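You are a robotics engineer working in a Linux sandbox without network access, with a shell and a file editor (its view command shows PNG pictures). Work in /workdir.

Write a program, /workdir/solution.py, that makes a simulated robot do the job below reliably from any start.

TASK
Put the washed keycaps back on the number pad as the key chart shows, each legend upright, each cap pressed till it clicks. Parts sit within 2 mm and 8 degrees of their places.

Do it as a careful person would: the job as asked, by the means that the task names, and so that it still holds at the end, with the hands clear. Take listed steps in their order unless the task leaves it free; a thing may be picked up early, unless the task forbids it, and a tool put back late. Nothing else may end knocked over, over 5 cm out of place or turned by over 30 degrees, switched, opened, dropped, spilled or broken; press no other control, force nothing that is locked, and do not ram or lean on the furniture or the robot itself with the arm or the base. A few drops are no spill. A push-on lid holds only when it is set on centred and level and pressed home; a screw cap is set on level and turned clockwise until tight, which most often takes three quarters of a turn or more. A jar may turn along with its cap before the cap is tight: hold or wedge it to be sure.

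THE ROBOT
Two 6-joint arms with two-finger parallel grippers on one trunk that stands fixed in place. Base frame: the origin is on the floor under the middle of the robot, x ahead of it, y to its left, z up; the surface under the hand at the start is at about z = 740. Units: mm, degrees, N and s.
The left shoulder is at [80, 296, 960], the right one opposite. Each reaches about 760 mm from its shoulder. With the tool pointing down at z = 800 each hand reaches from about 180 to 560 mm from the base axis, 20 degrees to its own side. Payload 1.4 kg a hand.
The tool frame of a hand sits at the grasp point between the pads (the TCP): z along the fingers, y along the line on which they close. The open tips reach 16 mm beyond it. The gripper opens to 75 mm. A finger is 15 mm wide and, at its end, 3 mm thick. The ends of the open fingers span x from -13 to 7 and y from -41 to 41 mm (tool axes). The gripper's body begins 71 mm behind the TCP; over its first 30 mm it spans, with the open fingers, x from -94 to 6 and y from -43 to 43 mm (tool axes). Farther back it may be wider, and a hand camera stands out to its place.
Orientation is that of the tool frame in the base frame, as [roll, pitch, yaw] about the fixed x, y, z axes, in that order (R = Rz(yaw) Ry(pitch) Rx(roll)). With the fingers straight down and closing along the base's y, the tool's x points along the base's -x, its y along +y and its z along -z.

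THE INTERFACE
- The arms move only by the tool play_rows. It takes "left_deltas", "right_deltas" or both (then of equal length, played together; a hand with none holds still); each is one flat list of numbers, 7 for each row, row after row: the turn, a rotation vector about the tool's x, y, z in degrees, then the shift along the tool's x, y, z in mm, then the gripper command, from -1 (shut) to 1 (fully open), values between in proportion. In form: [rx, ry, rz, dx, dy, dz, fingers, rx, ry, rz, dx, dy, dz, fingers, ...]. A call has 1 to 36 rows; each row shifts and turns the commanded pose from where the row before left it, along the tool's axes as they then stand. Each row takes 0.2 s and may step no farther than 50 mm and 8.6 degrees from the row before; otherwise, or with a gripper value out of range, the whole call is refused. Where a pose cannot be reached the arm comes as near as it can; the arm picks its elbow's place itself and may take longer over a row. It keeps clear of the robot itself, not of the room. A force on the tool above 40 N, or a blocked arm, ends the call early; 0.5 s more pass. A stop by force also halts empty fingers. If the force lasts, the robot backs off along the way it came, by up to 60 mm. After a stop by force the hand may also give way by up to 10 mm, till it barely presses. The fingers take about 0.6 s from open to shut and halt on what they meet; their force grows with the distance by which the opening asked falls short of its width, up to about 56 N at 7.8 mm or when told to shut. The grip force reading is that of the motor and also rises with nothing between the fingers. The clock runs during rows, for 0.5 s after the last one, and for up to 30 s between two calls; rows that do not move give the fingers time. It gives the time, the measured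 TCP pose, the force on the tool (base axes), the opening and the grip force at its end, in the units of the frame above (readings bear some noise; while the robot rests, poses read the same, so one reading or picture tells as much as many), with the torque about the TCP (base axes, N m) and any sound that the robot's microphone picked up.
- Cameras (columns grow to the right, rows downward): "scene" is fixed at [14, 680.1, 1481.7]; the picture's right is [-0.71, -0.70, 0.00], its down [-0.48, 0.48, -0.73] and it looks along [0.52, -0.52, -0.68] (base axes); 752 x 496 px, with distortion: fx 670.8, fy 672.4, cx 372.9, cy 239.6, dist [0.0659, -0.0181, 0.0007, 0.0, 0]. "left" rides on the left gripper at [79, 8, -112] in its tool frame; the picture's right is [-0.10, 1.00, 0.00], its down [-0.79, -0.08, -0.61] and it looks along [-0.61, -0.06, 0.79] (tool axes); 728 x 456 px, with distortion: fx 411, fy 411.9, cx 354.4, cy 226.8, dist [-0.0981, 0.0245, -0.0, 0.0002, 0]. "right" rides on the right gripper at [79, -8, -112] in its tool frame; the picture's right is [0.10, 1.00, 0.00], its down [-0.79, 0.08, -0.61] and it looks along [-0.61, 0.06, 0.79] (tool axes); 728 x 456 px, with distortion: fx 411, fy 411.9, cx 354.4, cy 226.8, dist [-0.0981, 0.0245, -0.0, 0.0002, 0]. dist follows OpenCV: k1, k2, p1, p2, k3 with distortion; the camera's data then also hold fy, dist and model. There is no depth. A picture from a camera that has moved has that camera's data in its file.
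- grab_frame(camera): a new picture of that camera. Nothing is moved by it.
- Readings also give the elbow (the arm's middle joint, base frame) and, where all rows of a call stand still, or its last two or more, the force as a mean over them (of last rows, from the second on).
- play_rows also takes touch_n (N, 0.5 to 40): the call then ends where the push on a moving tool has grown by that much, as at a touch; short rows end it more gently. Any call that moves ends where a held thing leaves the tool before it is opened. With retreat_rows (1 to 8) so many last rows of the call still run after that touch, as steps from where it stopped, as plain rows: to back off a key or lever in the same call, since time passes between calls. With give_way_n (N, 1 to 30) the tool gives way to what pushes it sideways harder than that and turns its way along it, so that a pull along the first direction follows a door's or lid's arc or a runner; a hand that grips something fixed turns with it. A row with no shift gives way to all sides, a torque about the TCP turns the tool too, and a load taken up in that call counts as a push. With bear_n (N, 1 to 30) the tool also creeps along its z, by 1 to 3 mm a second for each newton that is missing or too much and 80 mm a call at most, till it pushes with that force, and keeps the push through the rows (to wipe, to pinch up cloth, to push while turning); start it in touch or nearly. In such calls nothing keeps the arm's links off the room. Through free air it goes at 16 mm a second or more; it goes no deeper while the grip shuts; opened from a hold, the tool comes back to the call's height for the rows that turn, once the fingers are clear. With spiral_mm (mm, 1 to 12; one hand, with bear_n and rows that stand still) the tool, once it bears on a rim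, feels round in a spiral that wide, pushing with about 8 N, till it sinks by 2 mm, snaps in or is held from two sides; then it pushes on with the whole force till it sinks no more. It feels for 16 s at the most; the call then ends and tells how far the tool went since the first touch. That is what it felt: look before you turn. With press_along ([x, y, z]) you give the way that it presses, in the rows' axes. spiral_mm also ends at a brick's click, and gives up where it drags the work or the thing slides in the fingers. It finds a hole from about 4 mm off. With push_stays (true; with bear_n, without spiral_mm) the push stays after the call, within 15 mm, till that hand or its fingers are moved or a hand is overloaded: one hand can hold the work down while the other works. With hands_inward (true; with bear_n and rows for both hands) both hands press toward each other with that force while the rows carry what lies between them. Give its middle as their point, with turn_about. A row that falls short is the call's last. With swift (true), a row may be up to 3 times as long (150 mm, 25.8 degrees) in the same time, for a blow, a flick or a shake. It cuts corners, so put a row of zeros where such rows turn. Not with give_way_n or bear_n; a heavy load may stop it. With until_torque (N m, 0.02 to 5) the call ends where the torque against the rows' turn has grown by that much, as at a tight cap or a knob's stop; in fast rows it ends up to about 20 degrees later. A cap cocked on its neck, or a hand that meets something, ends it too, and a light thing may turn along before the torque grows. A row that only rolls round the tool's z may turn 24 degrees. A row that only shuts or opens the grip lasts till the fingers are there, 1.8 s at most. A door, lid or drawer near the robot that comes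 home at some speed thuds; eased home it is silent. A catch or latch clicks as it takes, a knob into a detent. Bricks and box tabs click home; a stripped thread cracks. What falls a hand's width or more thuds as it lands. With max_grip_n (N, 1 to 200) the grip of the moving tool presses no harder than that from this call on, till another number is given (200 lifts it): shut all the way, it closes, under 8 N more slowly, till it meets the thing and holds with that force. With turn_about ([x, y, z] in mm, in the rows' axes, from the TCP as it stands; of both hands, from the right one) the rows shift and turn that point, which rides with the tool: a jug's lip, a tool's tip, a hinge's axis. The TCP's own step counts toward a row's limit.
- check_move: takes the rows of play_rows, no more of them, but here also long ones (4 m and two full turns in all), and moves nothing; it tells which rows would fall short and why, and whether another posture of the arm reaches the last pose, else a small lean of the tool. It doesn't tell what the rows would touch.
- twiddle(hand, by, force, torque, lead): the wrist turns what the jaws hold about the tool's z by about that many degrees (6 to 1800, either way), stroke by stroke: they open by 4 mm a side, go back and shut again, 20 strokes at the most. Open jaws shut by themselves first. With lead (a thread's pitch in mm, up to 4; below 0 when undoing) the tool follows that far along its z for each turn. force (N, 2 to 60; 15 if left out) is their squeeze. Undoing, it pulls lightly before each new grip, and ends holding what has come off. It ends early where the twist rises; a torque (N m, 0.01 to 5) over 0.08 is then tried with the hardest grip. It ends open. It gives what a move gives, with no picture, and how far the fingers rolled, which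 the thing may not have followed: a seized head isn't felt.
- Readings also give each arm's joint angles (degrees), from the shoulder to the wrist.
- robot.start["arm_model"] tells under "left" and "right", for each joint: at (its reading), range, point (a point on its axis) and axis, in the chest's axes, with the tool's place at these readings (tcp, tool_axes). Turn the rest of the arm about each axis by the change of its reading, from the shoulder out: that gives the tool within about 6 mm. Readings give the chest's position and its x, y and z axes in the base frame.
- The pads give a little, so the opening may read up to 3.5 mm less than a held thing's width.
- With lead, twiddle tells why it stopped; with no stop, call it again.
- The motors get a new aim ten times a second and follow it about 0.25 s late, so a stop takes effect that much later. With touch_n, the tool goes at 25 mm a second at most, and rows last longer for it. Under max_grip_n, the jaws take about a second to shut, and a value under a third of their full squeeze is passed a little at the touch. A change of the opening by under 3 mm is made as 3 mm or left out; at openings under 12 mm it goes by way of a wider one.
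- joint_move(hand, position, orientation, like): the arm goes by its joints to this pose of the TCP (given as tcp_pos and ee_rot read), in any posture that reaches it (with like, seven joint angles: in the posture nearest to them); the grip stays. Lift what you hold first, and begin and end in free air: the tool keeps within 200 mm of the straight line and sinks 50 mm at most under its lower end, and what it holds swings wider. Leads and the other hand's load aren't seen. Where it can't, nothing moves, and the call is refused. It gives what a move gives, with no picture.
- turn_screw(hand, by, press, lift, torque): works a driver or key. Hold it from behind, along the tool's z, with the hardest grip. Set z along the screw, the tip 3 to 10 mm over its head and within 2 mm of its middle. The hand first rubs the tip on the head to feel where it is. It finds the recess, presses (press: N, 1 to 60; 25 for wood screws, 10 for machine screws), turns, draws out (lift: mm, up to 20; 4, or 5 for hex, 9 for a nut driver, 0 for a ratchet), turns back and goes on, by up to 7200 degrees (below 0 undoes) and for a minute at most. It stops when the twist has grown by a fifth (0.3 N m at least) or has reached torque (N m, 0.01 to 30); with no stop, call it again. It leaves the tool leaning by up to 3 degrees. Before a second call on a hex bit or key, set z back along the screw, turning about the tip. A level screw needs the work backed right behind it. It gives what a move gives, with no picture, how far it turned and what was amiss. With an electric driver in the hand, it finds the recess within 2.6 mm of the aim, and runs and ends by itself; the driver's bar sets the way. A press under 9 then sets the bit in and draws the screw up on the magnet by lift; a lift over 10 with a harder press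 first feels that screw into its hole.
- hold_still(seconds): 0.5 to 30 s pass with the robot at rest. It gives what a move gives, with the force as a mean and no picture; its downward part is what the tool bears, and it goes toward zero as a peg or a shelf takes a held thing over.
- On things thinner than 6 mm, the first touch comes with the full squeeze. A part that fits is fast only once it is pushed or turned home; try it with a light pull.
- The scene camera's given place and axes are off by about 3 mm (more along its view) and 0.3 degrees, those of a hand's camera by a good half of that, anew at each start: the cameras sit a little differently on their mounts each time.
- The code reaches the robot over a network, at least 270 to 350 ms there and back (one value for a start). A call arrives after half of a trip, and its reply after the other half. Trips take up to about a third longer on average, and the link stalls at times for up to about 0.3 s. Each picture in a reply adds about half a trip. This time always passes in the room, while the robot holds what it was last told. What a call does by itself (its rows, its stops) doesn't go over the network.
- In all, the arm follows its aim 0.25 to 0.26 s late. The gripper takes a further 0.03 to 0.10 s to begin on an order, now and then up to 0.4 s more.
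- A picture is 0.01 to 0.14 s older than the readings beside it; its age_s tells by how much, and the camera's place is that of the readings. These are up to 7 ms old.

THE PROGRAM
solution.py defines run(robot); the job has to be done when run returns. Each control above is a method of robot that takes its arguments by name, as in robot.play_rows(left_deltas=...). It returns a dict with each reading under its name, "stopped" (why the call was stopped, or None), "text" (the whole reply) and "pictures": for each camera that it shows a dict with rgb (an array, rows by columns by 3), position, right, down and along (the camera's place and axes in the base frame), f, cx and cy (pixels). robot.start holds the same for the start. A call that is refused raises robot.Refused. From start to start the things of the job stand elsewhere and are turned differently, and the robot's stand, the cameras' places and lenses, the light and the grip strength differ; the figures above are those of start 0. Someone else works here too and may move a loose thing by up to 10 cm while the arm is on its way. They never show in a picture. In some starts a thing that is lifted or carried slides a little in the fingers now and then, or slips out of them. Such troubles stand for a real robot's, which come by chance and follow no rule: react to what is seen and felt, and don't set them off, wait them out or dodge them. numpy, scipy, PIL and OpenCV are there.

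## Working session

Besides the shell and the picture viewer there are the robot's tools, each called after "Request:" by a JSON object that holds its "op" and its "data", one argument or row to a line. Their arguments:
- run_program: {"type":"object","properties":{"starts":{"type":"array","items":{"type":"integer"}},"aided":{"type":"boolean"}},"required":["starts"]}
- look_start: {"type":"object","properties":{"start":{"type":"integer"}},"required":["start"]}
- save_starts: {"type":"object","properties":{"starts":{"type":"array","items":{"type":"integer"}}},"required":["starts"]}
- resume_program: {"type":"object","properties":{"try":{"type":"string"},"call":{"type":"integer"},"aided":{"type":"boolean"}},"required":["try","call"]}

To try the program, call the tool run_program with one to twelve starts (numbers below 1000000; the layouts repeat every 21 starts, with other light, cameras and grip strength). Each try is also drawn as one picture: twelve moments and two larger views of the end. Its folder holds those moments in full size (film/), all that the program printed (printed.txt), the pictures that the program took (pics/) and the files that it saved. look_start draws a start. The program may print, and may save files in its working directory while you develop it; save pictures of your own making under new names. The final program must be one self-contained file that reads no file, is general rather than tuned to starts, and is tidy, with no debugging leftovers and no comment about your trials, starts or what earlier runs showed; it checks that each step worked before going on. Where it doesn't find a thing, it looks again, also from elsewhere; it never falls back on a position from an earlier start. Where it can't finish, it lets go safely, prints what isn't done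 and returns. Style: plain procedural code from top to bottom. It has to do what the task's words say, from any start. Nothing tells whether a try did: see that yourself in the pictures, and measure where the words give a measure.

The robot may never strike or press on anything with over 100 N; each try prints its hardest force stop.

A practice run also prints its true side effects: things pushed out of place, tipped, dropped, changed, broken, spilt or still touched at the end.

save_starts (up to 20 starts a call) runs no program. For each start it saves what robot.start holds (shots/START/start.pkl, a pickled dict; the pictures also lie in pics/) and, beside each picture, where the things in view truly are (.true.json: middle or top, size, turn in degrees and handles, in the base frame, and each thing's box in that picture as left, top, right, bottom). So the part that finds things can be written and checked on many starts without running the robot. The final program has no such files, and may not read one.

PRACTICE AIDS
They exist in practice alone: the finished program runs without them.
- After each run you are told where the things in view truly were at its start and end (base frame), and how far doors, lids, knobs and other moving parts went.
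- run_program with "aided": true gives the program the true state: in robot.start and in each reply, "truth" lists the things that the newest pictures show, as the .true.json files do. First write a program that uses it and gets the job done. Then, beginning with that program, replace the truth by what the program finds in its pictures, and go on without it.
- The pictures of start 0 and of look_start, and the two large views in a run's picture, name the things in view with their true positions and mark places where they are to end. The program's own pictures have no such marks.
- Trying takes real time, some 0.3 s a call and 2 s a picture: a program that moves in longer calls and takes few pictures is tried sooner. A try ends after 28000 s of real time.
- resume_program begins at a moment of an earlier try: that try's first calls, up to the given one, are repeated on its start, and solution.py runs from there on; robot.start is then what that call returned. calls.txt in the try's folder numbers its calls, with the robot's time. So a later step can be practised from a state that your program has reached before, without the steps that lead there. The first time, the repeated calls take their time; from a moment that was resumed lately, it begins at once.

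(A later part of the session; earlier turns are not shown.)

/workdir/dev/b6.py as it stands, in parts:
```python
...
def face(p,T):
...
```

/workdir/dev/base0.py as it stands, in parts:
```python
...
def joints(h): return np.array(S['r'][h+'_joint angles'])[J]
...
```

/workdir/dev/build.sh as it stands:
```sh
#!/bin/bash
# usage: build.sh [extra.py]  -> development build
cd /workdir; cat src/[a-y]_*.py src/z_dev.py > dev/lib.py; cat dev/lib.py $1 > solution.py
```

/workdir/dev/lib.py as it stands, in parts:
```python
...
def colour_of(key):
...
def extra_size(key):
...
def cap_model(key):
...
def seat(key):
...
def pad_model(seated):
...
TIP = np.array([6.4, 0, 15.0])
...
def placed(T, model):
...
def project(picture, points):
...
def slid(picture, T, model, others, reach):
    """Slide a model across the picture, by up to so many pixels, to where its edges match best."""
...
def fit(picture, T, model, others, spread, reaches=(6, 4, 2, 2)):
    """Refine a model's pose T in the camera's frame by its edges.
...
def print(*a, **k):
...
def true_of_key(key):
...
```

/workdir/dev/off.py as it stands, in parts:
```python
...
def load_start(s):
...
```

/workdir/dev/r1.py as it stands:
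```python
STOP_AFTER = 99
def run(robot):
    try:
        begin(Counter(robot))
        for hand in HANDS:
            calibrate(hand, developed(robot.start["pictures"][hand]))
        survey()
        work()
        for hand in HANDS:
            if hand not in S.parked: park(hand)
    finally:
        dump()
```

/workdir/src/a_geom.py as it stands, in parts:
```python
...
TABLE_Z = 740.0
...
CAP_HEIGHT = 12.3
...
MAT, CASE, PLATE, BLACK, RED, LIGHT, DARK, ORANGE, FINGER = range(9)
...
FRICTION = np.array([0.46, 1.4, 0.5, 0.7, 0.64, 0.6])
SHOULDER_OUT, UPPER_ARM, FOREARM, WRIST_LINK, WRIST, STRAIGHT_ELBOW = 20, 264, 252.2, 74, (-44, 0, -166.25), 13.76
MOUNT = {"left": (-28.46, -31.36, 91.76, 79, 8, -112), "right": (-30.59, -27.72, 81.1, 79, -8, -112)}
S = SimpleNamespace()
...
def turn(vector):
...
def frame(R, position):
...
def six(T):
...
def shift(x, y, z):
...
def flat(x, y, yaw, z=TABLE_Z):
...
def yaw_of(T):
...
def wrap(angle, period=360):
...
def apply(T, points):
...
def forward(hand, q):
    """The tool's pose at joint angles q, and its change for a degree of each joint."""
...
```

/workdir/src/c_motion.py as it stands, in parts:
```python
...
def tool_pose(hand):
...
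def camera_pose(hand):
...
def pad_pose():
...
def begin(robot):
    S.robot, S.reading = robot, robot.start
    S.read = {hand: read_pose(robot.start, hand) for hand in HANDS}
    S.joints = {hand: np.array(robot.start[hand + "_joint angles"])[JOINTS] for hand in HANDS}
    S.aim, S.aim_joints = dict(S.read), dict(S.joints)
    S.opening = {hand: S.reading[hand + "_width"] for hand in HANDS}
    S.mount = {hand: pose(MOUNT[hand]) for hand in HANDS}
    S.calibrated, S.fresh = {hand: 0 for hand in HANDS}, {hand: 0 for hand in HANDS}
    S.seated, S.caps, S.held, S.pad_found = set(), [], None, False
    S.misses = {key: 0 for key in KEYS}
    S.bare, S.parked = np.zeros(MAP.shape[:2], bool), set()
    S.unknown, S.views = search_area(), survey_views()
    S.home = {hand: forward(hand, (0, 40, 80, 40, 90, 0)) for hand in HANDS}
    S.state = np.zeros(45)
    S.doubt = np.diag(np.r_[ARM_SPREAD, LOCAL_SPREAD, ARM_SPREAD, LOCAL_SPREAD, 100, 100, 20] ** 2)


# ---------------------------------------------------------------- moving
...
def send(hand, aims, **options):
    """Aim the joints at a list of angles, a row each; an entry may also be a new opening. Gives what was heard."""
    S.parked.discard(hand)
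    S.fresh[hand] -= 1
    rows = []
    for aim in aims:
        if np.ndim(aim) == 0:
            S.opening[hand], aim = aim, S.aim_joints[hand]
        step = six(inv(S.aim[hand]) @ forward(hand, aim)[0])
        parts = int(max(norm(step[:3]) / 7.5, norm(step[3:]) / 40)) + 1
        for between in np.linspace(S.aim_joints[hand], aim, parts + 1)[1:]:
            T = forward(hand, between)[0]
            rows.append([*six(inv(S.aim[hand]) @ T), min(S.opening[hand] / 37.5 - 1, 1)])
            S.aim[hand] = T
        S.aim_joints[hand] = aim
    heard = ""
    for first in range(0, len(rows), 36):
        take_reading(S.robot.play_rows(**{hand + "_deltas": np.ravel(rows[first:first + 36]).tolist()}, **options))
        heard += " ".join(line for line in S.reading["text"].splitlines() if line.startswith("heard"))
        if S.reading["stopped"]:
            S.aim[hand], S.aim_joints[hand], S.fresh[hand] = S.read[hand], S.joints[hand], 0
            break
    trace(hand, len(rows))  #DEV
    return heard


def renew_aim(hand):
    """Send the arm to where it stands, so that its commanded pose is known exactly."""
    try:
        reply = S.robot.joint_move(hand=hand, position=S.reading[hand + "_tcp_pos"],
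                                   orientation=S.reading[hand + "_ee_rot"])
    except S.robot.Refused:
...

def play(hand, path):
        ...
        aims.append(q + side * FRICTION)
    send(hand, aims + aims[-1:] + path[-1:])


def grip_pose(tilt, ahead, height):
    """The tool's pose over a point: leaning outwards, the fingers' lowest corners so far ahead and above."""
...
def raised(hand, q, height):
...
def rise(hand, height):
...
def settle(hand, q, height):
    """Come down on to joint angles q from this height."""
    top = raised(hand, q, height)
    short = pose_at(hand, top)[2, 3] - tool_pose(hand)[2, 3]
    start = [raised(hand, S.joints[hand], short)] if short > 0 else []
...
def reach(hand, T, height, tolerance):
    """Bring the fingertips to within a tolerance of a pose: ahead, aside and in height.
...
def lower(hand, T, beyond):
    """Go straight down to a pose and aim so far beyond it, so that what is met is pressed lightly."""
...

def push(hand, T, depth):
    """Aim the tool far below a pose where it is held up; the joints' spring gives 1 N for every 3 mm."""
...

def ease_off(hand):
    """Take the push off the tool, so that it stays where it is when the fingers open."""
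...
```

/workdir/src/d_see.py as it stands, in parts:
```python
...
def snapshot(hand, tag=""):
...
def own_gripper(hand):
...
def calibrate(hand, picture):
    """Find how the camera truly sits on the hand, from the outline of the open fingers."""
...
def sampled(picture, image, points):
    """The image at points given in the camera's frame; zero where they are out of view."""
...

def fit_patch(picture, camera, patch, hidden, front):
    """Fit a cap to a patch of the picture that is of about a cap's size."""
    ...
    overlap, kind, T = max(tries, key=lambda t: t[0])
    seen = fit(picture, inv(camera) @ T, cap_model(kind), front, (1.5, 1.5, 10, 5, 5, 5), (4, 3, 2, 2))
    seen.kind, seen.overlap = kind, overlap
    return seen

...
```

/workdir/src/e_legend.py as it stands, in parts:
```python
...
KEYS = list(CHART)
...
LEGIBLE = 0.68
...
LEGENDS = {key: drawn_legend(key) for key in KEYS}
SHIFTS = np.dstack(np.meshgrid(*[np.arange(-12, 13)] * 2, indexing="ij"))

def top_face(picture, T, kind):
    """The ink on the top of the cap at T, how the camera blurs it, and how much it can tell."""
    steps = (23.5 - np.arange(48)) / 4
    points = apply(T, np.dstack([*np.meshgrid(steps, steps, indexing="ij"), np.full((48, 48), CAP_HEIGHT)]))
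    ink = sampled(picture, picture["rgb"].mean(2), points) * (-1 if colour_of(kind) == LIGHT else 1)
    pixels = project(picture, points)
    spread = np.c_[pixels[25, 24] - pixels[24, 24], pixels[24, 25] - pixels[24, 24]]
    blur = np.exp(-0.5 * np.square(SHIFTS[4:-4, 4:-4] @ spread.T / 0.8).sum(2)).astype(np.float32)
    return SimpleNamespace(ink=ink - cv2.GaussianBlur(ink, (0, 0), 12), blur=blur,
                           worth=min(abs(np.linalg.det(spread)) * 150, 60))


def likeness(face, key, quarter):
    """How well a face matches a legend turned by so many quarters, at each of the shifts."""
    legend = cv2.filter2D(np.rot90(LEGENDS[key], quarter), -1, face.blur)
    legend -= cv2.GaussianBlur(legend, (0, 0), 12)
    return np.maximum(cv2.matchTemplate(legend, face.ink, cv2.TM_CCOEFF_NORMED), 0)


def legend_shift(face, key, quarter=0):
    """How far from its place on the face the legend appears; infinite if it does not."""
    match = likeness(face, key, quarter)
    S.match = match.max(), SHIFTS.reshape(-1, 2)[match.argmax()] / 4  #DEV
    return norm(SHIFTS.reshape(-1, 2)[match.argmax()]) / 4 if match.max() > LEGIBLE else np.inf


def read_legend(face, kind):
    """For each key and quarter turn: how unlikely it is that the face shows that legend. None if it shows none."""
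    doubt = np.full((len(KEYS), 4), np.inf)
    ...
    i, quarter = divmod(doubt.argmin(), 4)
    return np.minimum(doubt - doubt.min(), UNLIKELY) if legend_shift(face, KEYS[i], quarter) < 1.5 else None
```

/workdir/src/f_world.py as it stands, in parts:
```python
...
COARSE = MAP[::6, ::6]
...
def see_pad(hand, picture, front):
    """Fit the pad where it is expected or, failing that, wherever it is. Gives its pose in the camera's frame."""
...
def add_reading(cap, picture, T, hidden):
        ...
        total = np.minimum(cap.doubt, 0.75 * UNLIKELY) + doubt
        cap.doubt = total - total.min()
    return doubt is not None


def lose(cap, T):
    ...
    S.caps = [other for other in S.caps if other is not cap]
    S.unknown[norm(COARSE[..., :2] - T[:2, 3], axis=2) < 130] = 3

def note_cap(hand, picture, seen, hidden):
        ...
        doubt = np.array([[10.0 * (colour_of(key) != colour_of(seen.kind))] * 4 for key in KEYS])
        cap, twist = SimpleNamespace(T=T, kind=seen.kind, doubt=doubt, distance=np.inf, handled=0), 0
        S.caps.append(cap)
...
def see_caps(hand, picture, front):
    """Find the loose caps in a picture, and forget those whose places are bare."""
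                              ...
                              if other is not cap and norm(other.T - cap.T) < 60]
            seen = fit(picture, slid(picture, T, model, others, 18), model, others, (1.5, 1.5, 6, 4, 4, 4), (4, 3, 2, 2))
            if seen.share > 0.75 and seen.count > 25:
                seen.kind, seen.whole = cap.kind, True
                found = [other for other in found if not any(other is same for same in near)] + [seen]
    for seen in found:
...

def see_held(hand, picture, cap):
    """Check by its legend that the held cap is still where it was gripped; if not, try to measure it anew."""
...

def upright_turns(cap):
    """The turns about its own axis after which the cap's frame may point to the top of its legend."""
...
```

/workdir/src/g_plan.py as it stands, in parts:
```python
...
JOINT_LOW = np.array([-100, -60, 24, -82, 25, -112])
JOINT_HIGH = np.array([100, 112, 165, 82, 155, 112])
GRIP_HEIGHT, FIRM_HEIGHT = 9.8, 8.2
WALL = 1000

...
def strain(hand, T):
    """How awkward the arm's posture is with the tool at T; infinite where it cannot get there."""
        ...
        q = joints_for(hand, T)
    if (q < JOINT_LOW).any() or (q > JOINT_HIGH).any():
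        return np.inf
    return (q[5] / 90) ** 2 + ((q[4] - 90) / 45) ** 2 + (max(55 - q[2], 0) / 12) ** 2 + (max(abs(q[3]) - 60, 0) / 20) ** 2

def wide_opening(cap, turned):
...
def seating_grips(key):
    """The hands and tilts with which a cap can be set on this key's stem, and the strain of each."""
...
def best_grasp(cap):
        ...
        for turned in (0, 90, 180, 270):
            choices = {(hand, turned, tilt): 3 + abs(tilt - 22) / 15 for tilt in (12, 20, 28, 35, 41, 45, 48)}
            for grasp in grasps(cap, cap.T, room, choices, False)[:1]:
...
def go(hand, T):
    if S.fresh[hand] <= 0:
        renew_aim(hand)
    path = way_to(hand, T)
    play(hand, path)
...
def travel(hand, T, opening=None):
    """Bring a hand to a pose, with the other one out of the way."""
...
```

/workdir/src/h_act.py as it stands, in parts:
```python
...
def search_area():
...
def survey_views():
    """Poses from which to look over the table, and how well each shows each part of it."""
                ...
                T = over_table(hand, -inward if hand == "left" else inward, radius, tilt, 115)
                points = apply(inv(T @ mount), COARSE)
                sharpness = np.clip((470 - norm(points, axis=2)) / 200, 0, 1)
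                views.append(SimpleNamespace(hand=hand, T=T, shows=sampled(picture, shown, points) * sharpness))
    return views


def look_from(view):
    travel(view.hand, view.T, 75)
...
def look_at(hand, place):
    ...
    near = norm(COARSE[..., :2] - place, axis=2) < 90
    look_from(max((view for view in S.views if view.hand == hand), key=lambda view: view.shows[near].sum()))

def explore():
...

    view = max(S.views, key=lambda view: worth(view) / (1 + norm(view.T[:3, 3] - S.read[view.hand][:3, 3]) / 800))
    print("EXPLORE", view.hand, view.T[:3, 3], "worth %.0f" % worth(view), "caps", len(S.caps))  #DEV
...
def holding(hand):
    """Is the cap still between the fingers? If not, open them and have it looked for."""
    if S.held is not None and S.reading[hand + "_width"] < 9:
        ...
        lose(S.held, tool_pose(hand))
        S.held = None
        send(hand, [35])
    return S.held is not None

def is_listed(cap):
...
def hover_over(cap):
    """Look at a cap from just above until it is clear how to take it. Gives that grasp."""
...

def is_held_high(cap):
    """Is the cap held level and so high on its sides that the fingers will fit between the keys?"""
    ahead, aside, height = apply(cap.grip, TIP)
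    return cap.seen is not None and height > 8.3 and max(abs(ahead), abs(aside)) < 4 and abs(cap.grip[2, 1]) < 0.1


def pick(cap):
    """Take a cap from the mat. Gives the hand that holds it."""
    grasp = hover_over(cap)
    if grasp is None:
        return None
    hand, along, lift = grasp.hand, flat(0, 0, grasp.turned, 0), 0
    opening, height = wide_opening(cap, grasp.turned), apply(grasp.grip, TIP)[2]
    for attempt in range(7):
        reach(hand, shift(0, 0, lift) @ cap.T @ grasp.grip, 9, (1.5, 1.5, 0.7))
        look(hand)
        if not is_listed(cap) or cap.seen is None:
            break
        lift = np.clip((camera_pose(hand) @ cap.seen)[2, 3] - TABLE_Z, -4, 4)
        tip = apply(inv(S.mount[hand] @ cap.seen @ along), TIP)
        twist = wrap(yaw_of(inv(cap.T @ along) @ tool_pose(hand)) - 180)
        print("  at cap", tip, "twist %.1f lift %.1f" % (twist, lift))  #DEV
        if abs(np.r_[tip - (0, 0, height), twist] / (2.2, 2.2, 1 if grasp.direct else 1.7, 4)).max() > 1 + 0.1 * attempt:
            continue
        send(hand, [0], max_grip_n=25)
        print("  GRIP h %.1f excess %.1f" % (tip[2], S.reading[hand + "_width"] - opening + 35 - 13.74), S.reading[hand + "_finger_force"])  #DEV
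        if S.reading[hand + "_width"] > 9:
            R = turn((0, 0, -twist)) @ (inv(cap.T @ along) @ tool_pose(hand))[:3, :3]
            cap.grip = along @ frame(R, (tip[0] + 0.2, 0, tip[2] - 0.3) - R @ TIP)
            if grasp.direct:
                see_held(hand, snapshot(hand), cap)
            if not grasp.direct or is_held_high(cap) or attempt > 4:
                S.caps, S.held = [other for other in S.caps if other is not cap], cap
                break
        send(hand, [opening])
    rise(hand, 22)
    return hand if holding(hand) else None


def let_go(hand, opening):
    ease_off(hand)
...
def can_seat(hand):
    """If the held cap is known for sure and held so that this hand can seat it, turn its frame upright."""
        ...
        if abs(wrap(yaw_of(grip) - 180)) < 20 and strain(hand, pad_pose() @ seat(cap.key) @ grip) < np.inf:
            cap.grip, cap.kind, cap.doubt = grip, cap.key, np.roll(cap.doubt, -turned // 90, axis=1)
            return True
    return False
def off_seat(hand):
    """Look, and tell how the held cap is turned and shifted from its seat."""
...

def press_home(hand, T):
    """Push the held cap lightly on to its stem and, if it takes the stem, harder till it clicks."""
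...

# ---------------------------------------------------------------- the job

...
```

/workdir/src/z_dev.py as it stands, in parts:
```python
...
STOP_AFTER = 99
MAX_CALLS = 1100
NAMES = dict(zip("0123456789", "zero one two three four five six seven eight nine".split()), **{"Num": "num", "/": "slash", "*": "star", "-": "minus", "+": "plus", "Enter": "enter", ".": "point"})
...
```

```bash
cd /workdir && cp -r src dev/src_023 && python3 - <<'E'
import re
def sub(f,a,b,n=1):
    s=open('src/'+f).read()
    assert a in s,(f,a)
    open('src/'+f,'w').write(s.replace(a,b,n))
# ---- motion
sub('a_geom.py','SHOULDER_OUT,','STIFFNESS = np.array([1.4, 1.4, 1.4, 0.2, 0.2, 0.2])\nSHOULDER_OUT,')
sub('c_motion.py','''    S.unknown, S.views = search_area(), survey_views()
''','')
sub('c_motion.py','''100, 100, 20] ** 2)
''','''100, 100, 20] ** 2)
    S.unknown, S.views = search_area(), survey_views()
''')
sub('c_motion.py','''        if S.reading["stopped"]:
            S.aim''','''        if S.reading["stopped"] or "out of reach" in S.reading["text"]:
            S.aim''')
sub('c_motion.py','''    """Send the arm to where it stands, so that its commanded pose is known exactly."""
''','''    """When the commanded pose is in doubt, send the arm to where it stands, so that it is known exactly."""
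    if S.fresh[hand] > 0:
        return
''')
sub('c_motion.py','''    send(hand, aims + aims[-1:] + path[-1:])
''','''    send(hand, aims + aims[-1:] + path[-1:])
    if (abs(S.joints[hand] - path[-1]) > FRICTION + 0.6).any():
        S.fresh[hand] = 0
''')
sub('c_motion.py','''    top = raised(hand, q, height)
''','''    renew_aim(hand)
    top = raised(hand, q, height)
''')
s=open('src/c_motion.py').read()
a=s.index('def push(');b=s.index('def ease_off')
s=s[:a]+'''def push(hand, force):
    """Press straight down on what holds the tool up, by aiming each joint as far ahead as its spring needs."""
    give = -np.degrees(forward(hand, S.joints[hand])[1][5]) / 1000 / STIFFNESS
    aim = S.joints[hand] + give * force + FRICTION * (0, 1, 1, 0, 0, 0)
    return send(hand, np.linspace(S.aim_joints[hand], aim, 5)[[1, 2, 3, 4, 4]])


'''+s[b:]
open('src/c_motion.py','w').write(s)
sub('g_plan.py','''    if S.fresh[hand] <= 0:
        renew_aim(hand)
''','''    renew_aim(hand)
''')
sub('g_plan.py','''    if (q < JOINT_LOW).any() or (q > JOINT_HIGH).any():
        return np.inf
''','''    if (q < JOINT_LOW).any() or (q > JOINT_HIGH).any() or (forward(hand, q)[0] @ S.mount[hand])[0, 3] < TRUNK_X:
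        return np.inf
''')
sub('g_plan.py','GRIP_HEIGHT, FIRM_HEIGHT = 9.8, 8.2\n','TRUNK_X = 205\nGRIP_HEIGHT, FIRM_HEIGHT = 9.0, 7.5\n')
sub('g_plan.py','for tilt in (12, 20,','for tilt in (4, 12, 20,')
sub('h_act.py','''                points = apply(inv(T @ mount), COARSE)
                sharpness = np.clip((470 - norm(points, axis=2)) / 200, 0, 1)
                views.append(''','''                points = apply(inv(T @ mount), COARSE)
                sharpness = np.clip((470 - norm(points, axis=2)) / 200, 0, 1)
                if strain(hand, T) < np.inf:
                    views.append(''')
# ---- seeing
sub('d_see.py','''def fit_patch(''','''def farther(T, distance):
    return shift(*T[:3, 3] * distance / norm(T[:3, 3])) @ T


def fit_cap(picture, T, kind, others, spread):
    """Fit a cap by its edges. Pale caps look a little larger, and so nearer, than they are; dark ones smaller."""
    nearer = {LIGHT: 1.15, DARK: -1.2, ORANGE: 0}[colour_of(kind)]
    seen = fit(picture, farther(T, -nearer), cap_model(kind), others, spread, (4, 3, 2, 2))
    seen.T, seen.kind = farther(seen.T, nearer), kind
    return seen


def fit_patch(''')
sub('d_see.py','''    seen = fit(picture, inv(camera) @ T, cap_model(kind), front, (1.5, 1.5, 10, 5, 5, 5), (4, 3, 2, 2))
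    seen.kind, seen.overlap = kind, overlap
''','''    seen = fit_cap(picture, inv(camera) @ T, kind, front, (1.5, 1.5, 10, 5, 5, 5))
    seen.overlap = overlap
''')
sub('f_world.py','''            seen = fit(picture, slid(picture, T, model, others, 18), model, others, (1.5, 1.5, 6, 4, 4, 4), (4, 3, 2, 2))
            if seen.share > 0.75 and seen.count > 25:
                seen.kind, seen.whole = cap.kind, True
''','''            seen = fit_cap(picture, slid(picture, T, model, others, 18), cap.kind, others, (1.5, 1.5, 6, 4, 4, 4))
            if seen.share > 0.75 and seen.count > 25:
                seen.whole = True
''')
s=open('src/e_legend.py').read()
a=s.index('def top_face(');b=s.index('def read_legend')
s=s[:a]+'''def top_face(picture, T, kind):
    """The ink on the top of the cap at T without its shading, how the camera blurs it, and how much it can tell."""
    steps = (23.5 - np.arange(48)) / 4
    points = apply(T, np.dstack([*np.meshgrid(steps, steps, indexing="ij"), np.full((48, 48), CAP_HEIGHT)]))
    grey = sampled(picture, picture["rgb"].mean(2), points)
    ink, shading = -np.log(grey + 5) if colour_of(kind) == LIGHT else grey, norm(T[:3, 3]) / 30
    pixels = project(picture, points)
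    spread = np.c_[pixels[25, 24] - pixels[24, 24], pixels[24, 25] - pixels[24, 24]]
    blur = np.exp(-0.5 * np.square(SHIFTS[4:-4, 4:-4] @ spread.T / 0.8).sum(2)).astype(np.float32)
    return SimpleNamespace(ink=ink - cv2.GaussianBlur(ink, (0, 0), shading), shading=shading, blur=blur,
                           worth=min(abs(np.linalg.det(spread)) * 150, 60))


def likeness(face, key, quarter):
    """How well a face matches a legend turned by so many quarters, at each of the shifts."""
    legend = cv2.filter2D(np.rot90(LEGENDS[key], quarter), -1, face.blur)
    legend -= cv2.GaussianBlur(legend, (0, 0), face.shading)
    return np.maximum(cv2.matchTemplate(legend, face.ink, cv2.TM_CCOEFF_NORMED), 0)


def legend_shift(face, key, quarter=0):
    """How far from its place on the face the legend appears, ahead and aside; very far if it does not."""
    match = likeness(face, key, quarter)
    S.match = match.max(), SHIFTS.reshape(-1, 2)[match.argmax()] / 4  #DEV
    return SHIFTS.reshape(-1, 2)[match.argmax()] / 4 if match.max() > LEGIBLE else np.full(2, 99.0)


'''+s[b:].replace('if legend_shift(face, KEYS[i], quarter) < 1.5','if norm(legend_shift(face, KEYS[i], quarter)) < 1.5')
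open('src/e_legend.py','w').write(s)

s=open('src/f_world.py').read()
a=s.index('def see_held(');b=s.index('def upright_turns')
s=s[:a]+'''def felt_height(hand, cap):
    """How high on its tapered sides the fingers hold the cap, by how far they have closed."""
    extra = extra_size(cap.kind)[abs(cap.grip[:2, 1]).argmax()]
    return (17.6 + 2 * extra - S.reading[hand + "_width"]) / 0.4


def see_held(hand, picture, cap, others):
    """Check by its legend that the held cap has not moved; if it has, or is newly gripped, measure how it is held."""
    i, quarter = divmod(cap.doubt.argmin(), 4)
    mark = lambda T: legend_shift(top_face(picture, T, cap.kind), KEYS[i], quarter)
    cap.seen = T = inv(cap.grip @ S.mount[hand])
    if cap.mark is not None and norm(mark(T) - cap.mark) < 0.6:
        print("      held", S.match, "w", S.reading[hand + "_width"])  #DEV
        return
    print("      moved?", mark(T), S.match[0], cap.mark, "tip", apply(cap.grip, TIP), "felt %.1f" % felt_height(hand, cap))  #DEV
    spread = (2.5, 2.5, 2.5, 1.2, 1.2, 1.2) if cap.mark is None else (6, 6, 6, 2, 2, 2)
    seen = fit_cap(picture, slid(picture, T, cap_model(cap.kind), others, 15), cap.kind, others, spread)
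    slope = -seen.T[:3, 2] @ seen.T[:3, 3] / norm(seen.T[:3, 3])
    excess = felt_height(hand, cap) - apply(inv(S.mount[hand] @ seen.T), TIP)[2]
    cap.seen = farther(seen.T, excess * slope / (slope ** 2 + 0.18))
    print("      REFIT %.2f %d" % (seen.share, seen.count), "turn", six(cap.grip @ S.mount[hand] @ cap.seen)[:3], "tip", apply(inv(S.mount[hand] @ cap.seen), TIP), "excess %.1f" % excess, mark(cap.seen), S.match[0])  #DEV
    if seen.share > 0.7 and abs(excess) < 1.5 and norm(mark(cap.seen)) < 1.2:
        cap.grip, cap.mark = inv(S.mount[hand] @ cap.seen), mark(cap.seen)
    else:
        cap.seen = None


def look(hand):
    """Take a picture and bring all that is known up to date."""
    picture = snapshot(hand)
    if S.reading[hand + "_width"] > 70:
        calibrate(hand, picture)
    front = [own_gripper(hand)]
    held = [] if S.held is None else [placed(inv(S.held.grip @ S.mount[hand]), cap_model(S.held.kind))]
    S.pad_seen = see_pad(hand, picture, front + held)
    if S.pad_found:
        T = inv(camera_pose(hand)) @ pad_pose() if S.pad_seen is None else S.pad_seen
        front.append(placed(T, pad_model(S.seated)))
    if held:
        see_held(hand, picture, S.held, front)
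    see_caps(hand, picture, front + held)
    return picture


def name_caps():
    """Give each cap, loose or held, the key that fits best with all the legends read."""
    caps = S.caps + ([] if S.held is None else [S.held])
    for cap in caps:
        cap.key = None
    caps = [cap for cap in caps if cap.read or cap.distance < 420]
    keys = [key for key in KEYS if key not in S.seated]
    if caps and keys:
        doubts = [[cap.doubt[KEYS.index(key)].min() + cap.distance / 200 + 3 * (not cap.read) for key in keys]
                  for cap in caps]
        for i, j in zip(*linear_sum_assignment(doubts)):
            caps[i].key = keys[j]


'''+s[b:]
s=s.replace('''        cap.doubt = total - total.min()
    return doubt is not None
''','''        cap.doubt, cap.read = total - total.min(), True
''').replace('doubt=doubt, distance=np.inf, handled=0)','doubt=doubt, read=False, distance=np.inf)')
s=s.replace('''    S.unknown[norm(COARSE[..., :2] - T[:2, 3], axis=2) < 130] = 3''','''    if cap.read:
        S.unknown[norm(COARSE[..., :2] - T[:2, 3], axis=2) < 130] = 3''')
open('src/f_world.py','w').write(s)

s=open('src/h_act.py').read()
s=s.replace('''"""Is the cap still between the fingers? If not, open them and have it looked for."""''','''"""Is the cap still between the fingers? If not, lift them clear and have it looked for."""''')
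s=s.replace('''        S.held = None
        send(hand, [35])
''','''        S.held = None
        rise(hand, 25)
''')
a=s.index('def is_held_high(');b=s.index('def let_go')
s=s[:a]+'''def is_held_high(cap):
    """Is the cap held level and so high on its sides that the fingers will fit between the keys?"""
    ahead, aside, height = apply(cap.grip, TIP)
    return cap.seen is not None and 7.8 < height < 10.2 and max(abs(ahead), abs(aside)) < 3 and abs(cap.grip[2, 1]) < 0.1


def pick(cap):
    """Take a cap from the mat. Gives the hand that holds it."""
    grasp = hover_over(cap)
    if grasp is None:
        return None
    hand, along, lift, excess = grasp.hand, flat(0, 0, grasp.turned, 0), 0, 0
    opening, height = wide_opening(cap, grasp.turned), apply(grasp.grip, TIP)[2]
    for attempt in range(7):
        reach(hand, shift(0, 0, lift - excess) @ cap.T @ grasp.grip, 9, (1.3, 1.5, 0.6))
        look(hand)
        if not is_listed(cap) or cap.seen is None:
            break
        lift = np.clip((camera_pose(hand) @ cap.seen)[2, 3] - TABLE_Z, -4, 4)
        tip = apply(inv(S.mount[hand] @ cap.seen @ along), TIP)
        twist = wrap(yaw_of(inv(cap.T @ along) @ tool_pose(hand)) - 180)
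        print("  at cap", tip, "twist %.1f lift %.1f" % (twist, lift))  #DEV
        miss = np.r_[tip - (0, 0, height - excess), twist] / (2, 2.2, 0.9 if grasp.direct else 1.7, 4)
        if abs(miss).max() > 1 + 0.1 * attempt:
            continue
        send(hand, [0], max_grip_n=25)
        if S.reading[hand + "_width"] > 9:
            R = turn((0, 0, -twist)) @ (inv(cap.T @ along) @ tool_pose(hand))[:3, :3]
            cap.grip, cap.mark = along @ frame(R, (tip[0], 0, tip[2]) - R @ TIP), None
            print("  GRIP h %.1f felt %.1f" % (tip[2], felt_height(hand, cap)), S.reading[hand + "_finger_force"])  #DEV
            see_held(hand, snapshot(hand), cap, [own_gripper(hand)])
            if attempt > 4 or (is_held_high(cap) if grasp.direct else felt_height(hand, cap) < 10):
                S.caps, S.held = [other for other in S.caps if other is not cap], cap
                break
            excess = np.clip(0.7 * (felt_height(hand, cap) - tip[2]), -1.5, 1.5)
        send(hand, [opening])
    rise(hand, 22)
    return hand if holding(hand) else None


'''+s[b:]
s=s.replace('''            cap.grip, cap.kind, cap.doubt = grip, cap.key, np.roll(cap.doubt, -turned // 90, axis=1)
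''','''            cap.grip, cap.doubt = grip, np.roll(cap.doubt, -turned // 90, axis=1)
            cap.mark = turn((0, 0, -turned))[:2, :2] @ cap.mark
''')
a=s.index('def press_home(');b=s.index('# ---------------------------------------------------------------- the job')
s=s[:a]+'''def takes_stem(hand):
    """Under a light push, has the held cap sunk as deep as only its socket allows? Distance is hard to see."""
    known = S.state, S.doubt.copy()
    off = off_seat(hand)
    S.state, S.doubt = known
    if off is None:
        return False
    ray = inv(S.pad_seen @ seat(S.held.key))[:3, 3]
    ray, miss = ray / norm(ray), off[3:] + (0, 0, 2.1)
    return abs(miss @ ray) < 3 and norm(np.cross(miss, ray)) < 1.3


def click(hand):
    """Press harder and harder until a click is heard."""
    for force in (14, 20, 27):
        if "snap" in push(hand, force):
            print("  clicked at", force)  #DEV
            return True
        if S.reading["stopped"]:
            break
    return False


def seat_cap(hand):
    """Set the held cap on its stem and press it till it clicks. The cap stays in the hand if it misses the stem."""
    cap = S.held
    above = lambda height: pad_pose() @ shift(-0.2, 0, height) @ seat(cap.key) @ cap.grip
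    travel(hand, above(25))
    if holding(hand):
        look(hand)
    for attempt in range(7):
        if not holding(hand) or not can_seat(hand):
            return
        reach(hand, above(16), 7, (0.8, 0.7, 2))
        off = off_seat(hand) if holding(hand) else None
        if off is None or cap.seen is None or norm(off[3:5] + (0.2, 0)) > 1.1 + 0.12 * attempt or norm(off[:3]) > 4 + 0.3 * attempt:
            continue
        clicked = "snap" in lower(hand, above(0), 7)
        if clicked or holding(hand) and takes_stem(hand):
            clicked = clicked or click(hand)
            if holding(hand):
                let_go(hand, S.reading[hand + "_width"] + 3.3)
            S.seated |= {cap.key} if clicked else set()
            sits = sits_on_stem(hand, cap.key)
            print("  SEATED", cap.key, sits, "clicked", clicked, S.match, true_of_key(cap.key))  #DEV
            if sits and not clicked:
                press_from_above(cap.key)
            return
        print("  NOT SEATED")  #DEV
        if holding(hand):
            ease_off(hand)
            rise(hand, 24)


def sits_on_stem(hand, key):
    """Look: does the key's legend stand upright in its place on the pad?"""
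    picture = look(hand)
    if S.pad_seen is None:
        return False
    return norm(legend_shift(top_face(picture, S.pad_seen @ shift(0, 0, 0.5) @ seat(key), key), key)) < 2


def press_from_above(key):
    """Click a cap that sits loosely on its stem, with the tips of the shut fingers."""
    grips = seating_grips(key)
    hand, tilt = min(grips, key=grips.get)
    above = lambda height: pad_pose() @ seat(key) @ grip_pose(tilt, 0, CAP_HEIGHT + height)
    S.seated.add(key)
    travel(hand, above(22), 0)
    for _ in range(2):
        look(hand)
        reach(hand, above(8), 7, (1.2, 1.2, 2))
    clicked = "snap" in lower(hand, above(0), 7) or click(hand)
    print("  PRESSED", key, clicked)  #DEV
    ease_off(hand)
    rise(hand, 30)


'''+s[b:]
open('src/h_act.py','w').write(s)
E
grep -n "check_seat\|handled" src/*.py dev/s3.py; cat dev/s3.py; bash dev/build.sh dev/r1.py; python3 - <<'E'
import sys; sys.path.insert(0,'/workdir/dev')
from off import *
load_start(1);print(len(S.views),[(v.hand[0],v.T[:3,3].round()) for v in S.views][:3])
E
```

```text
import sys,re
for d in sys.argv[1:]:
    out=[];ex=0
    for l in open(d+'/out.txt'):
        if l.startswith('EXPLORE'): ex+=1;continue
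        t=None
        if l.startswith('CAP'):
            m=re.search(r'\(\[(.*?)\], (\S+), (\S+),',l); t='\n%s %s'%(l.split()[1],(m.group(1).replace('.0','').replace(' ','')+'/t'+m.group(3)) if m else '')
        elif 'hover' in l: t='hv(%s,%s,%s)'%(l.split()[2][0],l.split()[3],l.split()[4])
        elif 'GRIP h' in l: t='G%s%+.1f'%(l.split()[2],float(l.split()[4]))
        elif 'at cap' in l: t='a'
        elif 'REFIT' in l: t='R'+('+' if 'True' in l else '-')
        elif 'set down' in l: t='DOWN'
        elif 'off seat' in l: t='o'
        elif 'NOT SEATED' in l: t='NOT'
        elif 'SEATED' in l: t='OK' if 'True' in l else 'OK?'
        elif 'DROPPED' in l: t='DROPPED'
        elif 'LOSE' in l: t='lose'
        elif 'SURPRISE' in l: t='!'
        elif 'search' in l: t='search'
        elif 'stopped' in l: t='STOP'
        elif 'out of reach' in l: t='SHORT'
        if t:
            if ex: out.append('E%d'%ex);ex=0
            out.append(t)
    s=' '.join(out)
    s=re.sub(r'( \S+)\1{2,}',lambda m:'%s*%d'%(m.group(1),len(m.group(0))//len(m.group(1))),s)
    print('==',d,s)
72 [('l', array([325., 418., 868.])), ('l', array([433., 466., 869.])), ('l', array([506., 498., 871.]))]
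```

```bash
cd /workdir && python3 - <<'E'
def sub(f,a,b,n=1):
    s=open(f).read()
    assert a in s,(f,a)
    open(f,'w').write(s.replace(a,b,n))
sub('src/h_act.py','''                if strain(hand, T) < np.inf:
                    views.append(''','''                views.append(''')
sub('src/h_act.py','''def look_from(view):''','''def views_in_reach():
    return [view for view in S.views if strain(view.hand, view.T) < np.inf]


def look_from(view):''')
sub('src/h_act.py','for view in S.views if view.hand == hand','for view in views_in_reach() if view.hand == hand')
sub('src/h_act.py','view = max(S.views, key','view = max(views_in_reach(), key')
sub('dev/s3.py',"t='G%s%+.1f'%(l.split()[2],float(l.split()[4]))","t='G%s/%s'%(l.split()[2],l.split()[4])")
sub('dev/s3.py',"t='R'+('+' if 'True' in l else '-')","t='R'\n        elif 'clicked at' in l: t=None if '14' in l else 'c'+l.split()[-1]\n        elif 'PRESSED' in l: t='PRESS'+l.split()[-1][0]")
sub('dev/s3.py',"t='OK' if 'True' in l else 'OK?'","t='OK' if l.count('True')==2 else 'OK?'+''.join(w[0] for w in l.split() if w in ('True','False'))")
sub('dev/s3.py',"t='DROPPED'","t='DROPPED'+''.join(re.findall(r'\\(\\[.*?\\], \\S+, \\S+,',l)).replace('.0','').replace(' ','')")
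E
sed -i 's/^MAX_CALLS = 1100/MAX_CALLS = 850/' src/z_dev.py; bash dev/build.sh dev/r1.py; python3 - <<'E'
import sys; sys.path.insert(0,'/workdir/dev')
from off import *
import pyflakes
E
python3 -m pyflakes solution.py 2>&1 | head
```

```text
python3.13: No module named pyflakes
Traceback (most recent call last):
  File "<stdin>", line 3, in <module>
ModuleNotFoundError: No module named 'pyflakes'
```

```bash
cd /workdir && sed 's/STOP_AFTER = 99/STOP_AFTER = 2/' dev/r1.py > dev/r2.py && bash dev/build.sh dev/r2.py
```

```text
(no output)
```

Request:
{"op": "run_program", "data": {
  "starts": [8],
  "aided": true
}}

```text
start 8: the program ran to its end; ended at 190 s after 80 calls; force stops 0; side effects: none; picture: runs/027_start8/film.png
truly, at the start (base frame, mm): num lock keycap middle [582.0, -72.0, 746.0], turned -148.0 degrees; slash keycap middle [428.0, 114.0, 746.0], turned 33.0 degrees; star keycap middle [457.0, 258.0, 746.0], turned -153.0 degrees; minus keycap middle [529.0, -158.0, 746.0], turned 118.0 degrees; digit seven keycap middle [436.0, 63.0, 746.0], turned 81.0 degrees; digit eight keycap middle [625.0, 409.0, 746.0], turned -60.0 degrees; digit nine keycap middle [336.0, 161.0, 746.0], turned 138.0 degrees; plus keycap middle [427.0, -183.0, 746.0], turned -168.0 degrees; digit four keycap middle [365.0, 313.0, 746.0], turned 148.0 degrees; digit five keycap middle [500.0, -43.0, 746.0], turned 135.0 degrees; digit six keycap middle [523.0, 304.0, 746.0], turned 13.0 degrees; digit one keycap middle [422.0, 431.0, 746.0], turned 28.0 degrees; digit two keycap middle [324.0, 77.0, 746.0], turned -38.0 degrees; digit three keycap middle [634.0, 246.0, 746.0], turned 29.0 degrees; enter keycap middle [526.0, 358.0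, 746.0], turned 116.0 degrees; digit zero keycap middle [622.0, -6.0, 746.0], turned 81.0 degrees
truly, at the end (base frame, mm): num lock keycap middle [582.0, -72.0, 746.0], turned -148.0 degrees; star keycap middle [562.0, 140.0, 770.0], turned -89.0 degrees; minus keycap middle [562.0, 121.0, 770.0], turned -90.0 degrees; digit nine keycap middle [336.0, 161.0, 746.0], turned 138.0 degrees; plus keycap middle [427.0, -183.0, 746.0], turned -168.0 degrees; digit four keycap middle [365.0, 313.0, 746.0], turned 148.0 degrees; digit two keycap middle [324.0, 77.0, 746.0], turned -38.0 degrees; digit three keycap middle [634.0, 246.0, 746.0], turned 29.0 degrees; digit zero keycap middle [622.0, -6.0, 746.0], turned 81.0 degrees; new fan middle [234.0, -535.0, 747.0], turned -78.0 degrees; scrap tray middle [361.0, -525.0, 751.0], turned -90.0 degrees; mini computer middle [279.0, -700.0, 772.0], turned -90.0 degrees; broken fan middle [419.0, -700.0, 747.0], turned -90.0 degrees; leaflet middle [588.0, -700.0, 873.0], turned -90.0 degrees; digit four switch stem middle [524.0, 178.0, 765.0], slid to -0.0 (shut 0.0, open 3.0); digit seven switch stem middle [543.0, 178.0, 765.0], slid to -0.0 (shut 0.0, open 3.0)
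truly, parts that move: digit four switch stem slides from 0 (shut) to 3 (open) mm: -0 at the start, -0 to -0 on the way, -0 at the end; digit seven switch stem slides from 0 (shut) to 3 (open) mm: -0 at the start, -0 to -0 on the way, -0 at the end
```

```bash
cd /workdir && d=$(ls -d runs/*_start8 | tail -1); python3 dev/s3.py $d; grep -v "^   #\|reach\|miss\|went\| pad " $d/out.txt | cut -c1-180 | tail -40
```

```text
== runs/027_start8 search E7 
- 529,-158,746/t0 hv(r,0,20) a G6.7/7.3 R DOWN 
- 453,-1,746/t0 hv(l,180,28) a G8.8/8.8 R o o OK 
* 457,258,746/t0 hv(l,270,28) a G9.5/9.3 R o o OK
EXPLORE left [542.84 367.66 871.1 ] worth 234 caps 15
EXPLORE left [558.61 299.8  871.25] worth 139 caps 17
EXPLORE left [463.72 356.54 869.39] worth 120 caps 17
checkpoint 23 wall 57 cpu 5 {'joint_move': array([2.  , 2.48]), 'play_rows': array([12.  , 37.26]), 'grab_frame': array([ 9.  , 13.58])}
CAP - time 58 [([529.0, -158.0, 746.0], 118.0, 0, [740.0, 752.0])]
  hover - right 0 20 cost 5.6 [ 526.88 -160.32] yaw 31
  at cap [ 0.37 -0.04  6.66] twist -0.0 lift 0.8
  GRIP h 6.7 felt 7.3 24.2
      moved? [0.5 0. ] 0.9616809 None tip [0.37 0.   6.66] felt 7.3
      REFIT 0.82 53 turn [ 0.14  0.25 -0.3 ] tip [-0.13 -0.3   7.09] excess 0.6 [ 0.5  -0.25] 0.96434647
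  set down - right [450.   0.] yaw 100
      held (0.96616435, array([ 0.5 , -0.25])) w 14.7
checkpoint 37 wall 94 cpu 7 {'joint_move': array([2.  , 2.48]), 'play_rows': array([22.  , 64.81]), 'grab_frame': array([13.  , 20.41])}
CAP - time 92 [([453.0, -1.0, 746.0], -171.0, 0, [740.0, 752.0])]
  hover - left 180 28 cost 0.5 [450.   0.] yaw 100
  at cap [ 0.42 -1.43  8.8 ] twist -0.5 lift 0.1
  GRIP h 8.8 felt 8.8 24.3
      moved? [-1.25  0.  ] 0.87864655 None tip [-0.42  0.    8.8 ] felt 8.8
      REFIT 0.85 51 turn [ 0.09  0.39 -1.5 ] tip [-0.09 -0.39  8.68] excess 0.2 [-0.5 -0.5] 0.88265675
      held (0.82643986, array([0.5, 0.5])) w 13.9
      held (0.80504686, array([0.5, 0.5])) w 13.9
  off seat [ 0.37  0.34 -0.01 -0.68 -0.31 16.42] F [-0.6, 0.4, -1.0] [([561.0, 121.0, 787.0], -90.0, 0, [780.0, 793.0])]
      held (0.8045082, array([0.5, 0.5])) w 13.9
  off seat [ 0.48  0.69 -0.15 -0.2  -0.4  -1.97] F [-1.5, 0.8, 4.1] [([562.0, 121.0, 768.0], -90.0, 1, [762.0, 775.0])]
  clicked at 14
  SEATED - True clicked True (0.9647335, array([-0.5 ,  0.25])) [([562.0, 121.0, 770.0], -90.0, 0, [764.0, 776.0])]
checkpoint 61 wall 155 cpu 9 {'joint_move': array([2.  , 2.48]), 'play_rows': array([ 39.  , 112.75]), 'grab_frame': array([20.  , 31.93])}
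CAP * time 148 [([457.0, 258.0, 746.0], -153.0, 0, [740.0, 752.0])]
  hover * left 270 28 cost 0.8 [456.76 257.13] yaw 27
  at cap [0.12 1.45 9.51] twist -0.4 lift -0.1
  GRIP h 9.5 felt 9.3 24.4
      moved? [-0.5 -2. ] 0.88786054 None tip [ 0.   -0.12  9.51] felt 9.3
      REFIT 0.88 42 turn [-0.5   0.42 -1.39] tip [0.44 0.55 9.14] excess 0.3 [ 0.25 -0.75] 0.83147264
      held (0.79487216, array([0.5, 0. ])) w 13.9
      held (0.7856904, array([0.5, 0. ])) w 13.9
  off seat [-0.56  0.26 -0.08  0.01 -0.18 16.09] F [-0.8, 0.6, 0.6] [([562.0, 140.0, 787.0], -89.0, 1, [780.0, 793.0])]
      held (0.76481116, array([0.5, 0. ])) w 13.9
  off seat [-0.37  0.81 -0.1   0.03 -0.32 -2.06] F [-0.3, -0.5, 3.7] [([562.0, 140.0, 768.0], -89.0, 1, [762.0, 775.0])]
  clicked at 14
  SEATED * True clicked True (0.9595695, array([-0.25,  0.  ])) [([562.0, 140.0, 770.0], -89.0, 0, [764.0, 776.0])]
```

```bash
cd /workdir && python3 - <<'E'
def sub(f,a,b,n=1):
    s=open(f).read()
    assert a in s,(f,a)
    open(f,'w').write(s.replace(a,b,n))
sub('src/f_world.py','def see_held(','''def squared(grip):
    """The grip after the shut fingers have centred the cap and turned its sides parallel to their faces."""
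    twist = np.degrees(np.arctan2(-grip[0, 1], grip[1, 1]))
    R, tip = turn((0, 0, -wrap(twist, 90))) @ grip[:3, :3], apply(grip, TIP)
    tip[abs(R[:2, 1]).argmax()] = 0
    return frame(R, tip - R @ TIP)


def see_held(''')
sub('src/f_world.py','''    cap.seen = farther(seen.T, excess * slope / (slope ** 2 + 0.18))
''','''    grip = squared(inv(S.mount[hand] @ farther(seen.T, excess * slope / (slope ** 2 + 0.18))))
    cap.seen = inv(grip @ S.mount[hand])
''')
sub('src/f_world.py','cap.grip, cap.mark = inv(S.mount[hand] @ cap.seen), mark(cap.seen)','cap.grip, cap.mark = grip, mark(cap.seen)')
sub('src/h_act.py','''            R = turn((0, 0, -twist)) @ (inv(cap.T @ along) @ tool_pose(hand))[:3, :3]
            cap.grip, cap.mark = along @ frame(R, (tip[0], 0, tip[2]) - R @ TIP), None
''','''            R = (inv(cap.T @ along) @ tool_pose(hand))[:3, :3]
            cap.grip, cap.mark = squared(along @ frame(R, tip - R @ TIP)), None
''')
sub('src/h_act.py','''    return cap.seen is not None and 7.8 < height < 10.2 and max(abs(ahead), abs(aside)) < 3 and abs(cap.grip[2, 1]) < 0.1''',
'''    return cap.seen is not None and 7.8 < height < 10.2 and abs(ahead + aside) < 3 and abs(cap.grip[2, 1]) < 0.1''')
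E
bash dev/build.sh dev/r1.py
```

```text
(no output)
```

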